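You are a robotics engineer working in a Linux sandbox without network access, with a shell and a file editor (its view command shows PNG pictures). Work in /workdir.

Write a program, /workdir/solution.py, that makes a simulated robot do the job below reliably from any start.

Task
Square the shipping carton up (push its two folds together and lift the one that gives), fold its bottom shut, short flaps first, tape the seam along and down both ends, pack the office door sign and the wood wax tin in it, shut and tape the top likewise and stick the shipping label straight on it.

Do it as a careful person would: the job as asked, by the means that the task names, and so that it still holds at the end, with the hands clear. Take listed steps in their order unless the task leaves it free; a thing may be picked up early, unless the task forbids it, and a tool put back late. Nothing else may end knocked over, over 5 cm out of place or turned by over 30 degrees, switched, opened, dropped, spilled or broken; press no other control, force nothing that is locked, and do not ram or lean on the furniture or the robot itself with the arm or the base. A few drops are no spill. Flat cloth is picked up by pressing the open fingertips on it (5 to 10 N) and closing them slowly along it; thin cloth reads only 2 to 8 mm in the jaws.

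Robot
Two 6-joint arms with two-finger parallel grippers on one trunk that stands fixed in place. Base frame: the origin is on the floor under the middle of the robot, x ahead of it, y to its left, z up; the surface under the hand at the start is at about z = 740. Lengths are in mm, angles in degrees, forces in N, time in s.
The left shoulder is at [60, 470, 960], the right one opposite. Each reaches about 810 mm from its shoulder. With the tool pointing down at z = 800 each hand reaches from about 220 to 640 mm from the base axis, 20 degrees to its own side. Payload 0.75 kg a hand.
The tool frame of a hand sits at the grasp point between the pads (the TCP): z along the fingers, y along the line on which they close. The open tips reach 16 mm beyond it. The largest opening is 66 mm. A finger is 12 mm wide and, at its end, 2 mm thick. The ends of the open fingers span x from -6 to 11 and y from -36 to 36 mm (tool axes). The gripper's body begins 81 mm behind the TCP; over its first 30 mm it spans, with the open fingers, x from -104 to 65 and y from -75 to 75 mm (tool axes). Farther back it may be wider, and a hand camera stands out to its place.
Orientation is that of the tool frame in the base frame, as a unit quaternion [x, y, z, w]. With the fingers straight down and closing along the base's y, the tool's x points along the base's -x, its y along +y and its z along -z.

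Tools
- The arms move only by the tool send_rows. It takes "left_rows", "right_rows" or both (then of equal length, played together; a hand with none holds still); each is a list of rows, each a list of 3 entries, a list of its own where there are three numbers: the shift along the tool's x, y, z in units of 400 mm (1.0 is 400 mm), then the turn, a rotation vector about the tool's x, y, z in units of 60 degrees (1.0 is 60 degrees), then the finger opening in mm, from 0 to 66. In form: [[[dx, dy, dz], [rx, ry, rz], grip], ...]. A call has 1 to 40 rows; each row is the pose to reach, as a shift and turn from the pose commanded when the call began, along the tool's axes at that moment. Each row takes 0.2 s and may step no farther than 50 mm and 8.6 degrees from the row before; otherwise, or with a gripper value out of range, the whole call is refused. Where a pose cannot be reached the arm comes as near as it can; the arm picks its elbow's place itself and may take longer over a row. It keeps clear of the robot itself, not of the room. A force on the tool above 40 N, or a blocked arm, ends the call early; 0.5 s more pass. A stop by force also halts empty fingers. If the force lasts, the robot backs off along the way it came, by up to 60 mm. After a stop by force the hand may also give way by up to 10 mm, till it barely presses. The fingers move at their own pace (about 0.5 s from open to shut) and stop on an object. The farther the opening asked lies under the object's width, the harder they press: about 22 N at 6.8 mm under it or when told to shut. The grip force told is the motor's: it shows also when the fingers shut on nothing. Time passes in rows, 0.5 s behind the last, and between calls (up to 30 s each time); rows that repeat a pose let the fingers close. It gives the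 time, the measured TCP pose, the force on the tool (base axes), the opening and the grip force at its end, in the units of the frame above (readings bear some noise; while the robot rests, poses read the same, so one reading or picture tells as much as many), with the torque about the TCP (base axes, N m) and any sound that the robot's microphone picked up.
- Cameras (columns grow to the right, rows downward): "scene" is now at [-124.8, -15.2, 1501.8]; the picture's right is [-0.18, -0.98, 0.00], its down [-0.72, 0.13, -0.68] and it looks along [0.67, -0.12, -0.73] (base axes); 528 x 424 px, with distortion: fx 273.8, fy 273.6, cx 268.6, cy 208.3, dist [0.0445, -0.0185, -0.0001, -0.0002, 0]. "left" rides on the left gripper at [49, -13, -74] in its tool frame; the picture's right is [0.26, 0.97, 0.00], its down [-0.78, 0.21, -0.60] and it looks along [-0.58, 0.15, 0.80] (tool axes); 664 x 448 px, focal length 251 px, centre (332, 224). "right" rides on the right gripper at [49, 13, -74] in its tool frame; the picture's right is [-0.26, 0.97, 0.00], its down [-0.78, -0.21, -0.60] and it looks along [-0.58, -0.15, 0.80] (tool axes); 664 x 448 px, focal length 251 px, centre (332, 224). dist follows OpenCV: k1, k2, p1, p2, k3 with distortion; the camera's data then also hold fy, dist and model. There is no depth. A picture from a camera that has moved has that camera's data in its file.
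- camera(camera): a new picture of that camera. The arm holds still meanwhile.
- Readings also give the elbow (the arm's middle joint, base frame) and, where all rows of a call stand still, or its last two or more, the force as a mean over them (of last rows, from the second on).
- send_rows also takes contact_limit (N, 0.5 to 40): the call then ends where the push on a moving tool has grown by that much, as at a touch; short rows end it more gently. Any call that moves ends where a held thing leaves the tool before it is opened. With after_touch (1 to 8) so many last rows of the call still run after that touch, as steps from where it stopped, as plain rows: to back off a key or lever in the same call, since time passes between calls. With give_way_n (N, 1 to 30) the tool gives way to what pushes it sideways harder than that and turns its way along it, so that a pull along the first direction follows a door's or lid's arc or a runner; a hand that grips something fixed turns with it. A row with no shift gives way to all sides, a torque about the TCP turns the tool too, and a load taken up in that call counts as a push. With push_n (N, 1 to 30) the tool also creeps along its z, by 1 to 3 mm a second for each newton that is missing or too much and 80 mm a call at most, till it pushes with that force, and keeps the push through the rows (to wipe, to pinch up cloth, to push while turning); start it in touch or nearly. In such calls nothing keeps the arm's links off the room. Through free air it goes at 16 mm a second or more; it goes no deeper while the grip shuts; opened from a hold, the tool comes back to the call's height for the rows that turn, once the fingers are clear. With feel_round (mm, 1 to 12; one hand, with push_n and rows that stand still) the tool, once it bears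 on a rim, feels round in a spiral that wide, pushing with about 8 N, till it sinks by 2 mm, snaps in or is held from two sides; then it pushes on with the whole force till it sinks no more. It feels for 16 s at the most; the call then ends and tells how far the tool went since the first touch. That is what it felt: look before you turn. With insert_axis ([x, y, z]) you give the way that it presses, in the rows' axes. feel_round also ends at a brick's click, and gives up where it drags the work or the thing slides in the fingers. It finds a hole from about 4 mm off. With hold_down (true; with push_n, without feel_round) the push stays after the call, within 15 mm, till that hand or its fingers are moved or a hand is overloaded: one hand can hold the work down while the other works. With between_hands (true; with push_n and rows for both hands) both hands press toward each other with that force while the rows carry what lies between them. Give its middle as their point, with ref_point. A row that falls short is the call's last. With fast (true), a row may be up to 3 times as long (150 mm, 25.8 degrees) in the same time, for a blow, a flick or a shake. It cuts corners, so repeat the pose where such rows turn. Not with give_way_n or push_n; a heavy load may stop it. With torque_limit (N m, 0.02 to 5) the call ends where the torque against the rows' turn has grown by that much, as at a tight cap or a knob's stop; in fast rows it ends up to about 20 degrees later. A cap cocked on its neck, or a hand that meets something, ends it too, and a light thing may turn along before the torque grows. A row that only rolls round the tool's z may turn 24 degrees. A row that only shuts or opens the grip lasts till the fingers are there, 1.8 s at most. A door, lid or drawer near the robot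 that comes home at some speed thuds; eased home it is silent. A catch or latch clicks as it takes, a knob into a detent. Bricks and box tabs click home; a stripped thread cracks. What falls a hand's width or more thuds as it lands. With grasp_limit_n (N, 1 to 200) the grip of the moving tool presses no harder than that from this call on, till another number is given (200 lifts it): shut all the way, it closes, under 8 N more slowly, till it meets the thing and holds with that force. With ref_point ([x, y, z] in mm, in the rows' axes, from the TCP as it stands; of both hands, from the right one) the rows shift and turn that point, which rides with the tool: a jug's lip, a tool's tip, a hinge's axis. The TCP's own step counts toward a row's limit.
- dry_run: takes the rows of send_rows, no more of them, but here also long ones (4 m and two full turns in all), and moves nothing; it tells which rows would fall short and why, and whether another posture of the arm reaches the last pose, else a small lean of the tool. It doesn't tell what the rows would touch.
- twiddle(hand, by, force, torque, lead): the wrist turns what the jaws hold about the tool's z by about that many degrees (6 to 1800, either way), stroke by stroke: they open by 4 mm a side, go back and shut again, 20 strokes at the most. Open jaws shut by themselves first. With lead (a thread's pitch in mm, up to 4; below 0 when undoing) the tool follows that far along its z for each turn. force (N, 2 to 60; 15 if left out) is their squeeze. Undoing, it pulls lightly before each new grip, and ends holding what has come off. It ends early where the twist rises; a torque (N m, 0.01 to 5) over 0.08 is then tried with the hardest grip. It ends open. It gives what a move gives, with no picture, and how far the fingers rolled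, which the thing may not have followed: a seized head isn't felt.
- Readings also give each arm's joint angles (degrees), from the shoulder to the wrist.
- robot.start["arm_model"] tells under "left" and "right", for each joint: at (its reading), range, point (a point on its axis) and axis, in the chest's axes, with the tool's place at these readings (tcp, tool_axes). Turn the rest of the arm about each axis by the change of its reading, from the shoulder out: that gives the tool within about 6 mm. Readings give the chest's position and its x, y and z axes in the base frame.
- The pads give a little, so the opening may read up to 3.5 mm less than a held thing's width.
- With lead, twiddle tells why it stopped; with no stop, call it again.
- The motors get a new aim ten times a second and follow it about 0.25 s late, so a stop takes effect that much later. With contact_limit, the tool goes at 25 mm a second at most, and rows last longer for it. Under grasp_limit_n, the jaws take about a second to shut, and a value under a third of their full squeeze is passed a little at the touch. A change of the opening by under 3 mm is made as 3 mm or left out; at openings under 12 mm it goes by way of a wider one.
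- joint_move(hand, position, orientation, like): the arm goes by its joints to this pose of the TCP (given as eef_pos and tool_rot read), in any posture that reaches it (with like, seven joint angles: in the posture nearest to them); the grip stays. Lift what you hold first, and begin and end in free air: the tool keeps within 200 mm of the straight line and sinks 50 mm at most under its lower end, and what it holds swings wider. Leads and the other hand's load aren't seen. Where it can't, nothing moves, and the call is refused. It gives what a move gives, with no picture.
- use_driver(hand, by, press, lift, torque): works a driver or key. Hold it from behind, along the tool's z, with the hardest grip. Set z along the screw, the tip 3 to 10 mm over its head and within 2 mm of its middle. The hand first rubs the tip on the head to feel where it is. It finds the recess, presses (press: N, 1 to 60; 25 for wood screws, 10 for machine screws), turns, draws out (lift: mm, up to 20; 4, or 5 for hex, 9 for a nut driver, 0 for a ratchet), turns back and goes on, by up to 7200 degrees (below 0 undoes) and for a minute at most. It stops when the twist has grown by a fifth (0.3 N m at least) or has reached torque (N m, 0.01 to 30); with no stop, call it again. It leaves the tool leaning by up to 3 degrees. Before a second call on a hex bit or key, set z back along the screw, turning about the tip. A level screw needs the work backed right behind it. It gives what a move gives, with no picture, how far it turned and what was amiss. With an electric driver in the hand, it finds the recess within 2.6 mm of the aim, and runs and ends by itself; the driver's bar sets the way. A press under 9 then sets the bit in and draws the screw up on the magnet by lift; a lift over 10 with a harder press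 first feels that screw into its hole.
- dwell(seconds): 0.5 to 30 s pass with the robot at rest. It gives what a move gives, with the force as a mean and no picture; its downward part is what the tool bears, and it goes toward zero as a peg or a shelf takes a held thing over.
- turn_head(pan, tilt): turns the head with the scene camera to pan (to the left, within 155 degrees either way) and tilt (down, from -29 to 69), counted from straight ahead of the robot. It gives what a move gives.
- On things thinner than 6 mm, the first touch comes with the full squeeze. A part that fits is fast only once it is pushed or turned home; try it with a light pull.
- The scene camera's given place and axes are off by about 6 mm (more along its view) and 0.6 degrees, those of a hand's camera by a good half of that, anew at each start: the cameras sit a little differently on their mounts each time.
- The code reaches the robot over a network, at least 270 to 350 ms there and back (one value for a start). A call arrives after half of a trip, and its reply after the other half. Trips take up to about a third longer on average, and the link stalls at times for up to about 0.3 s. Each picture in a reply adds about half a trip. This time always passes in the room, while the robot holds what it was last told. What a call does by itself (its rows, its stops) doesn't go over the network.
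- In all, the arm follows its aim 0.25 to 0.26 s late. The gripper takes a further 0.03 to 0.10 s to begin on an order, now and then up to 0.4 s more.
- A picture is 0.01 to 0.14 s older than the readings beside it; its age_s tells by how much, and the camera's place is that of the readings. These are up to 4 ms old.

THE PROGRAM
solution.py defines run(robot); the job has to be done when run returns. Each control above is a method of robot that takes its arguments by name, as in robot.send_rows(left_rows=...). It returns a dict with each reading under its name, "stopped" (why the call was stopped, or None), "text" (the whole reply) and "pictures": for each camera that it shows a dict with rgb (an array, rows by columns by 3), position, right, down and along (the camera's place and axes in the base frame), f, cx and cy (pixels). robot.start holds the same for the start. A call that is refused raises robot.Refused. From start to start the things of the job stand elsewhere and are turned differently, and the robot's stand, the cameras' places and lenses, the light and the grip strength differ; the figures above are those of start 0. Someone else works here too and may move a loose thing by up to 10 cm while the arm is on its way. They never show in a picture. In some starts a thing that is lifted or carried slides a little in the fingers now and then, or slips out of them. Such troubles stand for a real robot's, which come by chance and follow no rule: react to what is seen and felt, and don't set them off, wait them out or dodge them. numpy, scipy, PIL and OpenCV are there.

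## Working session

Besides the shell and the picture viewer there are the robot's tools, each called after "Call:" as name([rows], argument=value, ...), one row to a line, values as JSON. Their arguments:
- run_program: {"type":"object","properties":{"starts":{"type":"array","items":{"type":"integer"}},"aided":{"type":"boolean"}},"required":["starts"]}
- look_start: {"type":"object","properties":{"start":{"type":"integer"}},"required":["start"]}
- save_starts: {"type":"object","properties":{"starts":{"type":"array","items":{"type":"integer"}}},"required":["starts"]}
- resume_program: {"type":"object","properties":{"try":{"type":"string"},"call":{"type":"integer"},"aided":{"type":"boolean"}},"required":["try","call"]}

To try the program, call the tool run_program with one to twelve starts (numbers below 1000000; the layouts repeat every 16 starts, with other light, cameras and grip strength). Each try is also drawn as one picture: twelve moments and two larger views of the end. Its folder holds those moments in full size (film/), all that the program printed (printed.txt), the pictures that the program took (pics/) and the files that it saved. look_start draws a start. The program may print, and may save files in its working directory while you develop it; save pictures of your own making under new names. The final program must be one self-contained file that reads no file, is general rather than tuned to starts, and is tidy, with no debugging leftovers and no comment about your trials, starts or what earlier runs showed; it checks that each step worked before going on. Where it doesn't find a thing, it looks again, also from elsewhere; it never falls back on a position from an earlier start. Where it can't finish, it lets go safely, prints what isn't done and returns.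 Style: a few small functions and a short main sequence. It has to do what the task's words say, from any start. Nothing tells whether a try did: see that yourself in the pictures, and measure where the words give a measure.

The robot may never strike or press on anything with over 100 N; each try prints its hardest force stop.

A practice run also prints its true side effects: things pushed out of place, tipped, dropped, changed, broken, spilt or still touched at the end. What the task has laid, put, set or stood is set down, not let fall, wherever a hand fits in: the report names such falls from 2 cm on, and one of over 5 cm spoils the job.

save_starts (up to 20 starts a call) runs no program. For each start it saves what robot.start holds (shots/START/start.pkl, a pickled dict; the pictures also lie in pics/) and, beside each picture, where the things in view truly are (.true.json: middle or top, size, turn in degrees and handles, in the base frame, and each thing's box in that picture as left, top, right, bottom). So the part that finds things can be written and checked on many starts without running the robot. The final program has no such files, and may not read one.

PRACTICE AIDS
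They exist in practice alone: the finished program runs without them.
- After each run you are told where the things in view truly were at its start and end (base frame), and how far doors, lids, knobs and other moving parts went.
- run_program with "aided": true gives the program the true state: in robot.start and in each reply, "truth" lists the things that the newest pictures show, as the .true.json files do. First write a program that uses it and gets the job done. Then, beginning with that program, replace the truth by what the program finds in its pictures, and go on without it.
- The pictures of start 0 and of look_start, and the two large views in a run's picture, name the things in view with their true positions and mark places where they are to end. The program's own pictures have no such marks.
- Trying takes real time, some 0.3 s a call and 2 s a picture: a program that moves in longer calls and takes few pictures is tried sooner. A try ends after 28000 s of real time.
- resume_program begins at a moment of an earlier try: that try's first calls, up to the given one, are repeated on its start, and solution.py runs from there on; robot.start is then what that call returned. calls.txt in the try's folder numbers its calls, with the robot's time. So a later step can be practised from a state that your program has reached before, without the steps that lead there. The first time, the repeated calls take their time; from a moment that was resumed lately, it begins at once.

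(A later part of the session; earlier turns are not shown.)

```bash
cd /workdir; ls; ls dev; wc -l dev/core.py dev/motion.py dev/vision.py dev/bench.py dev/job.py dev/dbg.py; cat dev/core.py
```

```text
dev
pics
runs
shots
solution.py
start0
bench.py
c1.py
c2.py
c3.py
c4.py
c5.py
c6.py
c7.py
cal.py
cal2.py
core.py
dbg.py
e1.py
e2.py
e3.py
e4.py
e5.py
e6.py
e7.py
e8.py
edges.json
fake.py
fk.sh
fr.py
fr2.py
fr3.py
fr4.py
fr5.py
g1.py
job.py
l.sh
lay.py
layouts.json
lib0.py
lib1.py
log.sh
m1.py
m2.py
m3.py
mk.py
mont.py
motion.py
off.py
old
ov.py
p.sh
parts.txt
s.sh
show.py
sub.py
t.sh
v.sh
vision.py
vt.py
  185 dev/core.py
  209 dev/motion.py
  278 dev/vision.py
  179 dev/bench.py
  613 dev/job.py
  125 dev/dbg.py
 1589 total
import cv2
import numpy as np
from scipy.ndimage import gaussian_filter1d, map_coordinates
from scipy.spatial.transform import Rotation

HANDS = ('left', 'right')
X, Y, Z = np.eye(3)
TABLE = 740.0
TIP = 16.0


class Trouble(Exception):
    """A step did not work."""


def check(condition, complaint):
    if not condition:
        raise Trouble(complaint)


# ---------------------------------------------------------------- geometry

def V(*a):
    return np.array(a, float)


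def norm(v):
    return float(np.linalg.norm(v))


def unit(v):
    return np.asarray(v, float) / norm(v)


def cos(deg):
    return np.cos(np.radians(deg))


def sin(deg):
    return np.sin(np.radians(deg))


def wrap(deg, period=360):
    return (deg + period / 2) % period - period / 2


def heading(v):
    return float(np.degrees(np.arctan2(v[1], v[0])))


def bearing(deg):
    return V(cos(deg), sin(deg), 0)


def turn_by(vec):
    return cv2.Rodrigues(np.radians(np.asarray(vec, float)))[0]


def turn_of(R):
    return np.degrees(Rotation.from_matrix(R).as_rotvec())


def rot(axis, deg):
    return turn_by(unit(axis) * deg)


def frame(z, y):
    """Tool axes with the fingers along z, closing as nearly along y as can be."""
    z = unit(z)
    y = unit(y - z * (y @ z))
    return np.column_stack([np.cross(y, z), y, z])


class Pose:
    """A place with level axes: u at the heading yaw, v to its left, z up."""

    def __init__(self, x, y, yaw, z=TABLE):
        self.o, self.yaw = V(x, y, z), float(yaw)
        self.u, self.v = bearing(yaw), bearing(yaw + 90)

    def __call__(self, u, v=0.0, z=0.0):
        return self.o + self.u * u + self.v * v + Z * z

    @property
    def values(self):
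        return V(*self.o[:2], self.yaw)

    def at(self, z):
        return Pose(*self.values, z)

    def raised(self, by):
        return self.at(self.o[2] + by)

    def toward(self, other, t):
        x, y, z = self.o + (other.o - self.o) * t
        return Pose(x, y, self.yaw + (other.yaw - self.yaw) * t, z)

    def near(self, other, mm, degrees):
        return norm((self.o - other.o)[:2]) < mm and abs(wrap(self.yaw - other.yaw, 180)) < degrees

    def local(self, points):
        return (np.asarray(points) - self.o) @ np.column_stack([self.u, self.v, Z])

    def outline(self, u0, u1, v0, v1):
        corners = [self(u0, v0), self(u1, v0), self(u1, v1), self(u0, v1), self(u0, v0)]
        return np.vstack([np.linspace(a, b, int(norm(b - a) / 15) + 2) for a, b in zip(corners, corners[1:])])

    def gap(self, points, u0, u1, v0, v1):
        """Distance of the nearest point from a rectangle; negative inside."""
        u, v = self.local(points).T[:2]
        du, dv = np.maximum(u0 - u, u - u1), np.maximum(v0 - v, v - v1)
        return float((np.hypot(np.maximum(du, 0), np.maximum(dv, 0)) + np.minimum(np.maximum(du, dv), 0)).min())


# ---------------------------------------------------------------- arm model

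SHOULDER = {'left': V(60, 470, 960), 'right': V(60, -470, 960)}
MIRROR = {'left': -1, 'right': 1}
FLANGE = frame(X, Y)
REACH = 602.0
STIFFNESS = V(1.5, 4.5, 3.5, 1.0, 2.5, 0.2)
LOW, HIGH = V(-170, -100, 20, -172, -102, -172), V(170, 68.5, 170, 172, 123, 172)


def links(hand, q):
    """Elbow, wrist, TCP and tool axes at the joint angles q."""
    s = MIRROR[hand]
    waist = rot(Z, s * q[0])
    elbow = SHOULDER[hand] + waist @ rot(Y, q[1]) @ V(60, 0, 300)
    R = waist @ rot(Y, q[1] + q[2] - 90)
    wrist = elbow + 300 * R[:, 0]
    R = R @ rot(X, s * q[3]) @ rot(Y, q[4]) @ rot(X, s * q[5])
    return elbow, wrist, wrist + 200 * R[:, 0], R @ FLANGE


def forward(hand, q):
    return links(hand, q)[2:]


def inverse(hand, p, R, bend):
    """Joint angles for a tool pose, with the wrist bent down (bend 1) or up (-1); beyond reach, for the nearest."""
    s, w = MIRROR[hand], p - 200 * R[:, 2] - SHOULDER[hand]
    d, upper, kink = np.clip(norm(w), 50, REACH), np.hypot(60, 300), np.arctan2(60, 300)
    q0 = heading(w)
    q1 = np.degrees(np.arctan2(norm(w[:2]), w[2]) - np.arccos((upper ** 2 + d * d - 9e4) / (2 * upper * d)) - kink)
    q2 = 180 - np.degrees(np.arccos((upper ** 2 + 9e4 - d * d) / (600 * upper)) - kink)
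    M = (rot(Z, q0) @ rot(Y, q1 + q2 - 90)).T @ R @ FLANGE.T
    a, b, c = np.degrees([np.arctan2(bend * M[1, 0], -bend * M[2, 0]), np.arccos(np.clip(M[0, 0], -1, 1)),
                          np.arctan2(bend * M[0, 1], bend * M[0, 2])])
    return V(s * q0, q1, q2, s * a, bend * b, s * c)


def spare_reach(hand, p, R):
    return REACH - norm(p - 200 * R[:, 2] - SHOULDER[hand])


def ease(hand, poses):
    """How far (degrees, or twice as many mm) a path stays from the arm's limits and from a straight wrist."""
    least, last = 99.0, None
    for p, R, *_ in poses:
        q = inverse(hand, p, R, 1)
        if last is not None and np.abs(q - last).max() > 170:
            return -50
        least, last = min(least, spare_reach(hand, p, R) / 2, (q - LOW).min(), (HIGH - q).min(), q[4] - 8), q
    return least


def loaded(hand, p, R, *loads):
    """The pose to command so that the soft arm stands at (p, R) while it exerts these (force, point) loads."""
    q, torque = inverse(hand, p, R, 1), np.zeros(6)
    p, R = forward(hand, q)
    for k, nudge in enumerate(np.eye(6) * .1):
        p2, R2 = forward(hand, q + nudge)
        torque[k] = sum(force @ (p2 + R2 @ R.T @ (point - p) - point) for force, point in loads) / np.radians(100)
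    return forward(hand, q + torque / STIFFNESS)


def reaching(hand, point, R, grip=None, ahead=TIP, force=None):
    """The waypoint with the fingertips at the point, exerting that force. Far out, the hand leans to its shoulder."""
    for _ in range(30):
        if spare_reach(hand, point - ahead * R[:, 2], R) > 14:
            break
        R = rot(np.cross(R[:, 2], point - SHOULDER[hand]), 1) @ R
    p = point - ahead * R[:, 2]
    return (p, R, grip) if force is None else (*loaded(hand, p, R, (force, point)), grip)
```

```bash
cd /workdir; cat dev/motion.py
```

```text
# ---------------------------------------------------------------- motion

REST = {'left': (V(240, 430, 1070), rot(Y, -20) @ frame(-Z, Y)), 'right': (V(230, -490, 1070), rot(Y, -20) @ frame(-Z, Y))}


class Arm:
    """One arm. Poses are true ones: the calibrated errors are taken out on the way to the motors."""

    def __init__(self, hand, reading):
        self.hand = hand
        self.offsets, self.base, self.trim = np.zeros(6), np.zeros(3), np.zeros(6)
        self.read(reading)
        self.adopt(self.raw)
        self.lost = True
        self.grip = float(np.clip(self.width, 0, 66))

    def read(self, reading):
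        def get(name):
            return reading[self.hand + '_' + name]

        self.raw = V(*get('eef_pos')), Rotation.from_quat(get('tool_rot')).as_matrix()
        self.q = np.delete(V(*get('joint angles')), 2)
        self.force, self.width = V(*get('force')), get('width')

    @property
    def pose(self):
        p, R = forward(self.hand, self.q + self.offsets)
        return p + self.base, R

    @property
    def tip(self):
        p, R = self.pose
        return p + TIP * R[:, 2]

    def shifted(self, p, R, sign):
        """The pose with the joint offsets added or taken off. The wrist's fades out where its way is uncertain."""
        q = inverse(self.hand, p, R, 1 if self.q[4] > 0 else -1)
        return forward(self.hand, q + sign * self.offsets * V(1, 1, 1, 1, min(1, abs(q[4]) / 15), 1))

    def command(self, p, R):
        return self.shifted(p + self.trim[:3] - self.base, turn_by(self.trim[3:]) @ R, -1)

    def adopt(self, sent):
        """Takes note of a commanded pose that the robot has set by itself."""
        p, R = self.shifted(*sent, 1)
        self.sent, self.aim = sent, (p + self.base - self.trim[:3], turn_by(-self.trim[3:]) @ R)

    def miss(self):
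        p, R = self.pose
        return np.r_[self.aim[0] - p, turn_of(self.aim[1] @ R.T)]

    def arc(self, p, R, grip=None):
        """Waypoints of a move on which the tool's point goes straight, and its axes turn as the joints find easiest."""
        q0, q1 = inverse(self.hand, *self.aim, 1), inverse(self.hand, p, R, 1)
        steps = np.linspace(0, 1, int(np.abs(q1 - q0).max() / 6) + 2)[1:]
        bowed = [forward(self.hand, q0 + (q1 - q0) * t) for t in steps]
        straight = [(self.aim[0] + (p - self.aim[0]) * t, axes) for t, (_, axes) in zip(steps, bowed)]
        if ease(self.hand, [self.aim] + straight) < min(5, ease(self.hand, [self.aim]) - 2, ease(self.hand, [(p, R)]) - 2):
            straight = [(V(*b[:2], max(b[2], s[2])), axes) for (b, axes), (s, _) in zip(bowed, straight)]
        return [(*pose, grip) for pose in straight]


def between(a, b, t):
    return a[0] + (b[0] - a[0]) * t, a[1] @ turn_by(turn_of(a[1].T @ b[1]) * t)


def paced(start, poses):
    """The start and the poses, none of them farther from the one before than a row may step."""
    path = [start]
    for pose in poses:
        steps = max(norm(pose[0] - path[-1][0]) / 49, norm(turn_of(path[-1][1].T @ pose[1])) / 7.8)
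        path.append(pose if steps < 1 else between(path[-1], pose, 1 / steps))
    return path


def row(base, pose, grip):
    return [list(base[1].T @ (pose[0] - base[0]) / 400), list(turn_of(base[1].T @ pose[1]) / 60), float(grip)]


def together(*stations):
    return {hand: [station[hand] for station in stations] for hand in HANDS}


class Bot:
    def __init__(self, robot):
        self.robot, self.heard = robot, ''
        self.arms = {hand: Arm(hand, robot.start) for hand in HANDS}
        self.left, self.right = self.arms.values()
        self.errors = {'scene': np.zeros(6), 'left': np.zeros(15), 'right': np.zeros(15)}
        self.gains = {}

    def call(self, name, **args):
        try:
            reply = getattr(self.robot, name)(**args)
        except self.robot.Refused as refusal:
            raise Trouble(str(refusal)) from None
        if 'left_eef_pos' in reply:
            for arm in self.arms.values():
                arm.read(reply)
        self.heard += reply['text'].partition('heard:')[2].partition('\n')[0]
        return reply

    def view(self, name):
        picture = self.call('camera', camera=name)['pictures'][name]
        view = View(picture, name, self.arms[name].q if name in HANDS else None, self.errors[name], self.gains.get(name))
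        self.gains[name] = view.gains
        return view

    def correct(self, errors):
        self.errors = errors
        for hand, arm in self.arms.items():
            arm.offsets, arm.base = errors[hand][6:12], errors[hand][12:]
            arm.adopt(arm.sent)

    def sample(self, paths, step, turn):
        """Cuts waypoints (place[, axes[, opening]]; None keeps one) into rows that the hands play together."""
        now = {h: (*self.arms[h].aim, self.arms[h].grip) for h in paths}
        dense = {h: [] for h in paths}
        for k in range(max(map(len, paths.values()))):
            goal = {}
            for h, path in paths.items():
                given = (*path[min(k, len(path) - 1)], None, None)
                goal[h] = tuple(old if new is None else new for old, new in zip(now[h], given))
            n = max(max(norm(goal[h][0] - now[h][0]) / step, norm(turn_of(now[h][1].T @ goal[h][1])) / turn)
                    for h in paths)
            n = max(1, int(np.ceil(n)))
            for h in paths:
                dense[h] += [(*between(now[h], goal[h], i / n), goal[h][2]) for i in range(1, n + 1)]
            now = goal
        return dense

    def play(self, dense, options):
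        """Sends one call's rows, and tells why it was stopped, if it was."""
        sent = {h: paced(self.arms[h].sent, [self.arms[h].command(p, R) for p, R, _ in d]) for h, d in dense.items()}
        rows = {h + '_rows': [row(s[0], pose, w[2]) for pose, w in zip(s[1:], dense[h])] for h, s in sent.items()}
        reply = self.call('send_rows', **rows, **options)
        stopped, short = reply['stopped'] or '', 'out of reach' in reply['text']
        for h, arm in self.arms.items():
            arm.lost = arm.lost or bool(stopped) or h in sent and (short or 'push_n' in options)
        for h, s in sent.items():
            arm = self.arms[h]
            arm.grip = dense[h][-1][2]
            if 'as far along' in stopped:
                k = int(stopped.split('row ')[1].split()[0])
                line = s[k][0] - s[k - 1][0]
                arm.adopt(between(s[k - 1], s[k], (arm.raw[0] - s[k - 1][0]) @ line / max(line @ line, 1e-6)))
            elif stopped:
                arm.adopt(arm.raw)
            else:
                arm.sent, arm.aim = s[-1], dense[h][-1][:2]
        return stopped

    def push_on(self, step=30, turn=6.5, hold=0, **args):
        """Moves the named hands through their waypoints till something stops them, and tells what did."""
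        paths = {h: args.pop(h) for h in HANDS if h in args}
        dense = self.sample({h: p if isinstance(p, list) else [p] for h, p in paths.items()}, step, turn)
        dense = {h: d + d[-1:] * hold for h, d in dense.items()}
        stopped = ''
        while not stopped and next(iter(dense.values())):
            n = min(40, len(next(iter(dense.values()))))
            for h, d in dense.items():
                n = min([n] + [k for k in range(1, n) if norm(turn_of(self.arms[h].aim[1].T @ d[k][1])) > 100])
            stopped = self.play({h: d[:n] for h, d in dense.items()}, args)
            dense = {h: d[n:] for h, d in dense.items()}
        return stopped

    def move(self, **args):
        stopped = self.push_on(**args)
        check(not stopped, stopped)

    def grip(self, hold=2, **openings):
        self.move(hold=hold, **{h: (None, None, opening) for h, opening in openings.items()})

    def fly(self, **goals):
        """Moves through free air."""
        for h in goals:
            if self.arms[h].lost or self.arms[h].q[4] < 0:
                self.resync(h)
            self.arms[h].trim = np.zeros(6)
            self.arms[h].adopt(self.arms[h].sent)
        self.move(step=38, **{h: self.arms[h].arc(*goal) for h, goal in goals.items()})

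    def rest(self, *hands):
        away = [h for h in hands or HANDS if self.arms[h].lost or norm(self.arms[h].aim[0] - REST[h][0]) > 1]
        if away:
            self.fly(**{h: REST[h] for h in away})

    def settle(self, *hands, tolerance=1.5, tries=3):
        """Takes out the sag and lag of the soft joints."""
        most = V(9, 9, 9, 3, 3, 3)
        for _ in range(tries):
            off = [h for h in hands if norm(self.arms[h].miss() * V(1, 1, 1, 1.5, 1.5, 1.5)) > tolerance]
            if not off:
                return
            for h in off:
                self.arms[h].trim += np.clip(self.arms[h].miss() * V(1, 1, 1, .7, .7, .7), -most, most)
            self.move(**{h: self.arms[h].aim for h in off})

    def resync(self, hand):
        """Makes the commanded pose a known one again, with the wrist bent down."""
        arm = self.arms[hand]
        q = np.clip(inverse(hand, *arm.raw, 1), LOW + 1, HIGH - 1)
        p, R = forward(hand, q)
        self.call('joint_move', hand=hand, position=list(p), like=list(np.insert(q, 2, 0)),
                  orientation=list(Rotation.from_matrix(R).as_quat()))
        arm.trim, arm.lost = np.zeros(6), False
        arm.adopt((p, R))
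```

```bash
cd /workdir; cat dev/vision.py
```

```text
# ---------------------------------------------------------------- vision

def level_grid(xs, ys, z):
    xs, ys = np.meshgrid(xs, ys)
    return np.dstack([xs, ys, np.full(xs.shape, z)])


TABLE_TINT = V(.865, .985, 1.15)
TABLE_TOP = level_grid(np.arange(330, 650, 5), np.arange(-500, 340, 5), TABLE).reshape(-1, 3)


class View:
    """A picture with the place and axes of its camera, and its colours."""

    def __init__(self, picture, name, q, error, gains=None):
        self.name, self.q = name, q
        self.given = V(*picture['position']), np.column_stack([picture[way] for way in ('right', 'down', 'along')])
        self.eye, self.axes = true_camera(self, error)
        self.focal, self.centre = V(picture['f'], picture.get('fy', picture['f'])), V(picture['cx'], picture['cy'])
        self.dist = picture.get('dist', np.zeros(5))
        rgb = cv2.GaussianBlur(picture['rgb'].astype(np.float32), (0, 0), .6)
        self.gains = self.white_balance(rgb) if gains is None else gains
        r, g, b = (rgb * self.gains).astype(np.float32).transpose(2, 0, 1)
        warm, red, light = (r - b) / (r + b + 20), (r - g) / (r + g + 20), (r + g + b) / 3
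        rosy, table = (r - 2 * g + b) / (r + g + 30), (warm < -.05) & (light > 35)
        bare = self.at(light, TABLE_TOP)[self.at(table, TABLE_TOP) > .9]
        usual = np.median(bare) if len(bare) > 50 else 120
        white = (light > min(1.35 * usual, 225)) & (abs(warm) < .09)
        self.warm, self.light, self.table = warm, light, table
        self.colours = {
            'card': (r - b, (warm > .07) & (red < .2), table),
            'wood': (r - b, (warm > .12) & (red > .15) & (red < .33), table),
            'gun': (r - b, (warm > .2) & (red > .17), warm < .15),
            'red': (rosy * 200, rosy > .19, rosy < .19),
            'lid': (g - b, (warm > .01) & (red < .085) & (light > .9 * usual), warm < .01),
            'paper': (light, white, ~white & (warm < .2)),
        }

    def white_balance(self, rgb):
        """The gains that give the bluest part of the table top its known tint."""
        seen = np.column_stack([self.at(rgb[..., k], TABLE_TOP) for k in range(3)])
        seen = seen[(seen.sum(1) > 150) & (seen.max(1) < 245)]
        if len(seen) < 100:
            return np.ones(3)
        warm = seen[:, 0] / seen[:, 2]
        tint = np.median(seen[warm < np.percentile(warm, 45)], 0)
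        return np.clip(TABLE_TINT * tint.mean() / tint, .85, 1.15)

    def sees(self, points):
        return (points - self.eye) @ self.axes

    def pixels(self, seen):
        xy = seen[..., :2] / np.maximum(seen[..., 2:], 1)
        r2 = np.minimum((xy ** 2).sum(-1, keepdims=True), 2.5)
        return self.centre + self.focal * xy * (1 + r2 * (self.dist[0] + r2 * (self.dist[1] + r2 * self.dist[4])))

    def sample(self, image, pixels):
        return map_coordinates(image.astype(np.float32), [pixels[..., 1], pixels[..., 0]], order=1)

    def at(self, image, points):
        return self.sample(image, self.pixels(self.sees(points)))

    def fit(self, colour, shape, guess, spread, radii):
        x, (count,) = refine([self], colour, lambda x: [[self.sees(solid) for solid in shape(x)]], guess, spread, radii)
        return x, count

    def outline(self, solids):
        """Points on the outline of convex solids (camera axes), as weights of their corners, and the outward ways."""
        flat = [self.focal * s[:, :2] / np.maximum(s[:, 2:], 1) for s in solids]
        starts = np.cumsum([0] + [len(s) for s in solids])
        hulls, samples, normals = [], [], []
        for s, xy, start in zip(solids, flat, starts):
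            if s[:, 2].min() < 8:
                continue
            ring = cv2.convexHull(xy.astype(np.float32), returnPoints=False).ravel()
            sides = xy[np.roll(ring, -1)] - xy[ring]
            lengths = np.hypot(*sides.T)
            out = sides[:, ::-1] * V(1, -1) / np.maximum(lengths, 1e-6)[:, None]
            hulls.append((out, (out * xy[ring]).sum(1)))
            for i, j, length, n in zip(ring, np.roll(ring, -1), lengths, out):
                count = min(int(length / 2.5 + .7), 20)
                samples += [(start + i, start + j, (k + .5) / count) for k in range(count)]
                normals += [n] * count
        weights, normals = np.zeros((len(samples), starts[-1])), np.reshape(normals, (-1, 2))
        for row, (i, j, t) in zip(weights, samples):
            row[[i, j]] = 1 - t, t
        seen = weights @ np.vstack(solids)
        free = np.ones(len(seen), bool)
        for step in (.03, 3):
            probe = self.focal * seen[:, :2] / seen[:, 2:] + normals * step
            for out, limit in hulls:
                free &= (probe @ out.T - limit).max(1) > 0
        return weights[free], normals[free]

    def edges(self, solids, colour, radius):
        """The outline's points for which the picture shows an edge nearby, their outward ways and the edges' pixels."""
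        contrast, inside, outside = self.colours[colour]
        weights, normals = self.outline(solids)
        steps = np.arange(-radius - 3, radius + 3.1, .5)
        line = self.pixels(weights @ np.vstack(solids))[:, None] + normals[:, None] * steps[:, None]
        fall = -gaussian_filter1d(self.sample(contrast, line), 1.2, order=1)
        fits = (self.sample(inside, line[:, 2:-10]) > .5) & (self.sample(outside, line[:, 11:-1]) > .5)
        peak = (fall[:, 6:-6] >= fall[:, 5:-7]) & (fall[:, 6:-6] > fall[:, 7:-5])
        score = fall[:, 6:-6] * fits * peak / (1 + (steps[6:-6] / radius) ** 2)
        found = np.flatnonzero(score.max(1, initial=0) > 1)
        k = score[found].argmax(1) + 6
        before, top, after = (fall[found, k + i] for i in (-1, 0, 1))
        shift = (before - after) / (before - 2 * top + after) / 4
        return weights[found], normals[found], line[found, k] + normals[found] * shift[:, None]


def refine(views, colour, seen, guess, spread, radii):
    """Fits the values x, known to lie about spread from the guess, so that the outlines seen(x) meet the edges.

    seen(x) gives the solids in each view's camera axes. Also returns the number of edge points met in each view.
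    """
    x, spread = V(*guess), V(*spread)
    for radius in radii:
        marks = [view.edges(solids, colour, radius) for view, solids in zip(views, seen(x))]

        def offsets(x):
            return [((view.pixels(weights @ np.vstack(solids)) - pixels) * normals).sum(1)
                    for view, solids, (weights, normals, pixels) in zip(views, seen(x), marks)]

        error = np.concatenate(offsets(x))
        slopes = np.column_stack([np.concatenate(offsets(x + nudge / 100)) - error for nudge in np.diag(spread)]) * 100
        step = np.zeros(len(x))
        for scale in np.geomspace(radius, max(radius / 6, .5), 8):
            trusted = slopes.T / (1 + ((error + slopes @ step) / scale) ** 2) / max(scale, 1.5) ** 2
            step = -np.linalg.solve(trusted @ slopes + np.eye(len(x)), trusted @ error + (x - guess) / spread)
        x = x + step * spread
    return x, [int((abs(e) < 1).sum()) for e in offsets(x)]


def search(view, colour, shape, guess, reach, turns, cell=3):
    """Where, within reach of the guess (x, y, yaw, ...), the shape best covers its colour, and how well (up to 1)."""
    _, inside, outside = view.colours[colour]
    corners = np.vstack(shape(guess))
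    z = corners[:, 2].mean()

    def shadow(points):
        return (view.eye + (points - view.eye) * (z - view.eye[2]) / (points[:, 2:] - view.eye[2]))[:, :2] - guess[:2]

    size, far = int(np.hypot(*shadow(corners).T).max() / cell * 1.1) + 6, int(reach / cell)
    grid = np.arange(-size - far, size + far + 1) * cell
    score = view.at(inside * 1. - outside, level_grid(guess[0] + grid, guess[1] + grid, z))
    best = -1, guess
    for turn in turns:
        x = V(*guess[:2], guess[2] + turn, *guess[3:])
        mask = np.zeros((2 * size + 1,) * 2, np.float32)
        for solid in shape(x):
            cv2.fillConvexPoly(mask, cv2.convexHull((shadow(solid) / cell + size).round().astype(np.int32)), 1)
        stencil = 2 * mask - cv2.dilate(mask, np.ones((9, 9)))
        _, match, _, place = cv2.minMaxLoc(cv2.matchTemplate(score, stencil / abs(stencil).sum(), cv2.TM_CCORR))
        x[:2] += (V(*place) - far) * cell
        best = max(best, (match, x), key=lambda option: option[0])
    return best


# ---------------------------------------------------------------- shapes

def block(origin, *spans):
    """The corners of a block, given as (axis, from, to) three times."""
    (a, *da), (b, *db), (c, *dc) = spans
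    return np.array([origin + a * i + b * j + c * k for i in da for j in db for k in dc])


def drum(centre, radius, *heights):
    ring = np.array([bearing(a) for a in range(0, 360, 15)]) * radius * 1.005
    return np.vstack([centre + ring + Z * z for z in heights])


def carton(shear, upper, lower):
    """Walls and flaps about the carton's middle: x along its length, z along its tube.

    The flaps' angles count inward, in the order: at -y, +x, +y, -x.
    """
    long, short = X * 110, bearing(shear) * 75
    folds = [-long - short, long - short, long + short, short - long]
    solids = []
    for k in range(4):
        middle, half = (folds[k] + folds[k - 3]) / 2, (110, 75)[k % 2]
        along = (folds[k - 3] - middle) / half
        out = V(along[1], -along[0], 0)
        solids.append(block(middle, (along, -half, half), (out, 0, 4), (Z, -50.5, 50.5)))
        for up, angle in ((Z, upper[k]), (-Z, lower[k])):
            way, face = up * cos(angle) - out * sin(angle), out * cos(angle) + up * sin(angle)
            solids.append(block(middle + out * 2 + up * (50.5, 46.8)[k % 2], (along, 3 - half, half - 3), (way, 0, 76), (face, -2, 2)))
    return solids


def placed(solids, x, z=TABLE):
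    return [solid @ rot(Z, x[2]).T + V(x[0], x[1], z) for solid in solids]


def lying(x):
    """The carton on a long wall: that wall's middle and yaw, and the shear."""
    centre = V(75 * cos(x[3]), 0, 4 + 75 * sin(x[3]))
    return placed([solid @ rot(X, 90).T + centre for solid in carton(x[3], [0] * 4, [0] * 4)], x)


def flat_carton(x):
    return lying(V(*x[:3], 2))


def inverted(x):
    """The carton standing on its open flaps: middle, yaw, shear and the upper flaps' angles."""
    return placed(carton(x[3], x[4:8], [0] * 4), x, TABLE + 126.5)


def upright(x):
    """The carton on its shut bottom: middle, yaw, shear and the top flaps' angles."""
    return placed(carton(x[3], x[4:8], [90] * 4), x, TABLE + 52.5)


def sign_shape(x):
    return placed([block(0, (X, -75, 75), (Y, -22.5, 22.5), (Z, 0, 24))], x)


def tin_shape(x):
    return placed([drum(0, 24, 26)], x)


def bevelled(x0, x1, y0, y1, z0, z1):
    return np.vstack([block(0, (X, x0, x1), (Y, y0 + k, y1 - k), (Z, z0 + 3 - k, z1 - 3 + k)) for k in (0, 3)])


GUN_BODY = [drum(V(38, 8, 0), 54, -24, 25), bevelled(-151, -22, -28, -6.5, -15, 16)]
GUN_RED = [drum(V(41, 9, 0), 38.7, 21), bevelled(-152, -22, -28, -8.6, -14, 13)]


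def gun_shape(x):
    return placed(GUN_BODY, x, TABLE + 29)


def label_shape(x, z=TABLE + 75):
    return placed([block(0, (X, -57, 57), (Y, -38, 38), (Z, 0, .2))], x, z)


# ---------------------------------------------------------------- calibration

SURVEY = {'left': [(300, 230, 930), (430, 120, 1000), (270, 60, 1040), (400, 10, 900),
                   (450, 200, 920), (330, -40, 960), (260, 130, 900), (380, 90, 1060)],
          'right': [(300, -130, 930), (450, -250, 1000), (280, -330, 1040), (440, -440, 900),
                    (420, -150, 920), (330, -420, 960), (250, -230, 900), (420, -300, 1060)]}


def survey_pose(hand, k, target):
    """A pose from which the hand's camera sees the target past the fingers, rolled further for each k."""
    p = V(*SURVEY[hand][k])
    q = inverse(hand, p, frame(target - p, Y), 1)
    R = forward(hand, V(*q[:5], 42 * k - 147))[1] @ rot(Y, 12)
    return (p, R, 0) if ease(hand, [(p, R)]) > 6 else None


def true_camera(view, error):
    """Where a picture was truly taken from, given the camera's error and, for a hand's camera, its arm's."""
    eye, axes = view.given
    if view.name in HANDS:
        (p, R), (p2, R2) = forward(view.name, view.q), forward(view.name, view.q + error[6:12])
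        eye, axes = p2 + error[12:] + R2 @ R.T @ (eye - p), R2 @ R.T @ axes
    return eye + axes @ error[:3], axes @ turn_by(error[3:6])


def solve_errors(views, flat):
    """The errors of the cameras and arms that make all views agree on the flat carton, and the edge points met."""
    def errors(x):
        return {'scene': x[3:9], 'left': x[9:24], 'right': x[24:]}

    def seen(x):
        solids, cameras = flat_carton(x), [true_camera(view, errors(x)[view.name]) for view in views]
        return [[(solid - eye) @ axes for solid in solids] for eye, axes in cameras]

    spread = [30, 30, 3, 6, 6, 9, .6, .6, .6] + [3, 3, 4, .4, .4, .4, .6, .4, .4, 2.5, 2.5, 3.5, 4, 4, 3] * 2
    x, counts = refine(views, 'card', seen, np.r_[flat, np.zeros(36)], spread, (50, 35, 20, 10, 5, 3, 2))
    return errors(x), counts
```

```bash
cd /workdir; cat dev/bench.py
```

```text
# ---------------------------------------------------------------- the bench

PLATE = 185.0
TOPS = {lying: TABLE, inverted: TABLE + 181, upright: TABLE + 107}
LYING = [(lying, (shear,)) for shear in (2, 20, 40, 60, 80)]
ERECT = [(inverted, (shear, 0, 0, 0, 0)) for shear in (70, 90, 110)]
OPEN, SPREAD, FOLDED = (90, 0, 0, 0, 0), (90, -25, 0, -25, 0), (90, -10, 90, -10, 90)
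AJAR, SHUT = (90, 50, 90, 50, 90), (90, 90, 90, 90, 90)


def grasp_axes(place):
    return frame(-Z * cos(14) + place.u * sin(14), place.v)


def grasp_ease(place):
    return ease('left', [(place(0, 0, 21), grasp_axes(place))])


class Thing:
    """A loose thing: its looks and bounds, the hand for it, its width in the jaws, and the part of the table to search."""

    def __init__(self, name, colour, shape, bounds, hand, width, region, turns):
        self.name, self.colour, self.shape, self.bounds = name, colour, shape, bounds
        self.hand, self.width, self.region, self.turns = hand, width, V(*region), turns
        self.place = self.home = self.axes = None
        self.held = False

    def outline(self, place=None):
        return (place or self.place).outline(*self.bounds)

    def sight(self, view, guess, reach, turns):
        """Its place, if the view shows it within reach of the guess."""
        match, x = search(view, self.colour, self.shape, guess, reach, turns if len(self.turns) > 1 else [0])
        radii = (4, 3, 2, 2) if view.name == 'scene' else (16, 8, 4, 3)
        x, count = view.fit(self.colour, self.shape, x, (15, 15, 8), radii)
        return Pose(*x) if match > .45 and count > 10 else None

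    def carried(self, place, z):
        """The hand's pose that holds it that far above a place."""
        return reaching(self.hand, place(0, 0, 21 + z), rot(Z, place.yaw) @ self.axes, ahead=0)[:2]

    def take(self, bot):
        bot.grip(**{self.hand: 0}, hold=3)
        self.held = abs(bot.arms[self.hand].width - self.width) < 5
        check(self.held, 'the %s was missed' % self.name)

    def still_held(self, bot):
        self.held = self.held and bot.arms[self.hand].width > self.width - 8
        return self.held

    def let_go(self, bot, opening):
        check(self.still_held(bot), 'the %s has slipped from the hand' % self.name)
        self.held = False
        bot.grip(**{self.hand: opening})


class Bench:
    """What is known of the table and the things on it."""

    def __init__(self, bot):
        self.bot = bot
        self.edge = self.site = self.box = self.shape = self.state = self.grip = None
        self.sign = Thing('door sign', 'wood', sign_shape, (-75, 75, -23, 23), 'left', 45, (430, 150, 0), range(-90, 90, 6))
        self.tin = Thing('wax tin', 'lid', tin_shape, (-27, 27, -27, 27), 'left', 54, (430, 150, 0), [0])
        self.gun = Thing('tape gun', 'gun', gun_shape, (-154, 154, -62, 62), 'right', 22, (480, -520, 10), range(-80, 81, 5))
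        self.label = Thing('label', 'paper', label_shape, (-57, 86, -60, 60), 'left', 0, (570, 130, 0), range(-60, 61, 5))
        self.things = self.sign, self.tin, self.gun, self.label

    def obstacles(self, *spared):
        return np.vstack([thing.outline() for thing in self.things if thing.place and thing not in spared])

    def glance(self, hand, target):
        """A picture of the target from the hand's camera, high above it."""
        away = bearing(heading(target - SHOULDER[hand]))
        R = frame(-Z * cos(20) + away * sin(20), np.cross(Z, away))
        self.bot.fly(**{hand: reaching(hand, target - away * 90 + Z * 270, R, 66)})
        return self.bot.view(hand)

    def find(self, thing, view=None):
        """Looks for a thing with the scene camera, and then with a hand's camera from several places."""
        if view is None:
            self.bot.rest()
            view = self.bot.view('scene')
        place = thing.sight(view, thing.region, 180 if thing is self.label else 290, thing.turns)
        for dx, dy in ((0, 0), (-100, 120), (100, 120), (-100, -120), (100, -120)):
            if place is None:
                guess = thing.region + V(dx, dy, 0)
                place = thing.sight(self.glance(thing.hand, V(*guess[:2], TABLE)), guess, 140, thing.turns)
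        check(place, 'the %s is not to be seen' % thing.name)
        thing.place = place
        return place

    def close_in(self, thing, hover):
        """Brings the hand to hover(place) over a thing, and follows the thing if it is not where it was."""
        for _ in range(5):
            before = thing.place
            self.bot.fly(**{thing.hand: hover(before)})
            place = thing.sight(self.bot.view(thing.hand), before.values, 120, range(-40, 41, 5))
            thing.place = place or self.find(thing)
            if place and place.near(before, 15, 8):
                return place
        raise Trouble('the %s does not stay in sight' % thing.name)

    def sight_carton(self, view, states, guess, reach, turns):
        """The match, shape and values of the state that suits the view best."""
        found = [(*search(view, 'card', shape, np.r_[guess, state], reach, turns), shape) for shape, state in states]
        match, x, shape = max(found, key=lambda option: option[0])
        x, count = view.fit('card', shape, x, (15, 15, 6, 10, 15, 15, 15, 15)[:len(x)], (6, 4, 3, 2, 2))
        return match if count > 20 else 0, shape, x

    def carton(self, *states, yaw=None, clear=True):
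        """Finds the carton, in one of these states, with the hands out of the way. Gives the middle of its top."""
        if clear:
            self.bot.rest()
        guess = V(*self.box.o[:2], self.box.yaw if yaw is None else yaw)
        for reach, turns in ((130, range(-30, 31, 5)), (280, range(-90, 90, 5))):
            match, shape, x = self.sight_carton(self.bot.view('scene'), states, guess, reach, turns)
            if match > .6 - .15 * (not clear):
                self.shape, self.state, self.box = shape, x[3:], Pose(*x[:3], TOPS[shape])
                return self.box
        raise Trouble('the carton is not as it should be')

    def hover(self, **goals):
        """Flies to the carton, and makes sure that it is still where it was seen."""
        self.bot.fly(**goals)
        view, x = self.bot.view('scene'), np.r_[self.box.values, self.state]
        here, around = (search(view, 'card', self.shape, x, reach, turns)[0]
                        for reach, turns in ((6, [0]), (120, range(-30, 31, 6))))
        check(here > around - .07, 'the carton has been moved')

    def free_spot(self, thing):
        """A bare place on the left of the table, clear of the work on the carton."""
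        xs, ys = np.arange(150, 750, 4), np.arange(150, 600, 4)
        view = self.bot.view('scene')
        bare = view.at(view.table, level_grid(xs, ys, TABLE)) > .5
        room = cv2.distanceTransform(cv2.medianBlur(bare.astype(np.uint8), 3), cv2.DIST_L2, 3) * 4

        def merit(spot):
            cells = ((thing.outline(spot)[:, :2] - 150) / 4).round().astype(int)
            return min(room[cells[:, 1], cells[:, 0]].min(), 36) + min(grasp_ease(spot), 10) - abs(spot.o[1] - 320) / 12 \
                - (spot.o[0] - self.edge) / 25

        return max((Pose(self.edge + x, y, 0) for x in range(50, 260, 10) for y in range(280, 430, 10)), key=merit)


def calibrate(bot, bench):
    """Looks at the flat carton from many sides, to learn the errors of the arms and the cameras."""
    bot.call('turn_head', pan=0, tilt=54)
    for hand in HANDS:
        bot.view(hand)
    bot.rest()
    views = [bot.view('scene')]
    match, flat = search(views[0], 'card', flat_carton, V(450, -120, -90), 280, range(-70, 71, 4))
    check(match > .6, 'the flat carton is not to be seen')
    for k in range(8):
        poses = {hand: survey_pose(hand, k, Pose(*flat)(75)) for hand in HANDS}
        poses = {hand: pose for hand, pose in poses.items() if pose}
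        if poses:
            bot.fly(**poses)
        views += [bot.view(hand) for hand in poses]
    bot.rest()
    views.append(bot.view('scene'))
    errors, counts = solve_errors(views, flat)
    check(min(counts[0], counts[-1], np.percentile(counts, 20)) > 45, 'the views of the carton disagree')
    bot.correct(errors)
    bench.box = Pose(*flat)


def survey(bot, bench):
    """Finds the table's near edge and the things on it."""
    bot.rest()
    view, xs = bot.view('scene'), np.arange(150, 450, 2)
    share = view.at(view.table, level_grid(xs, np.arange(-400, 341, 20), TABLE)).mean(0)
    bench.edge = float(xs[gaussian_filter1d(share, 4, order=1).argmax()])
    bench.site = Pose(max(340, bench.edge + 75), -90, -41)
    for thing in bench.things:
        bench.find(thing, view)
```

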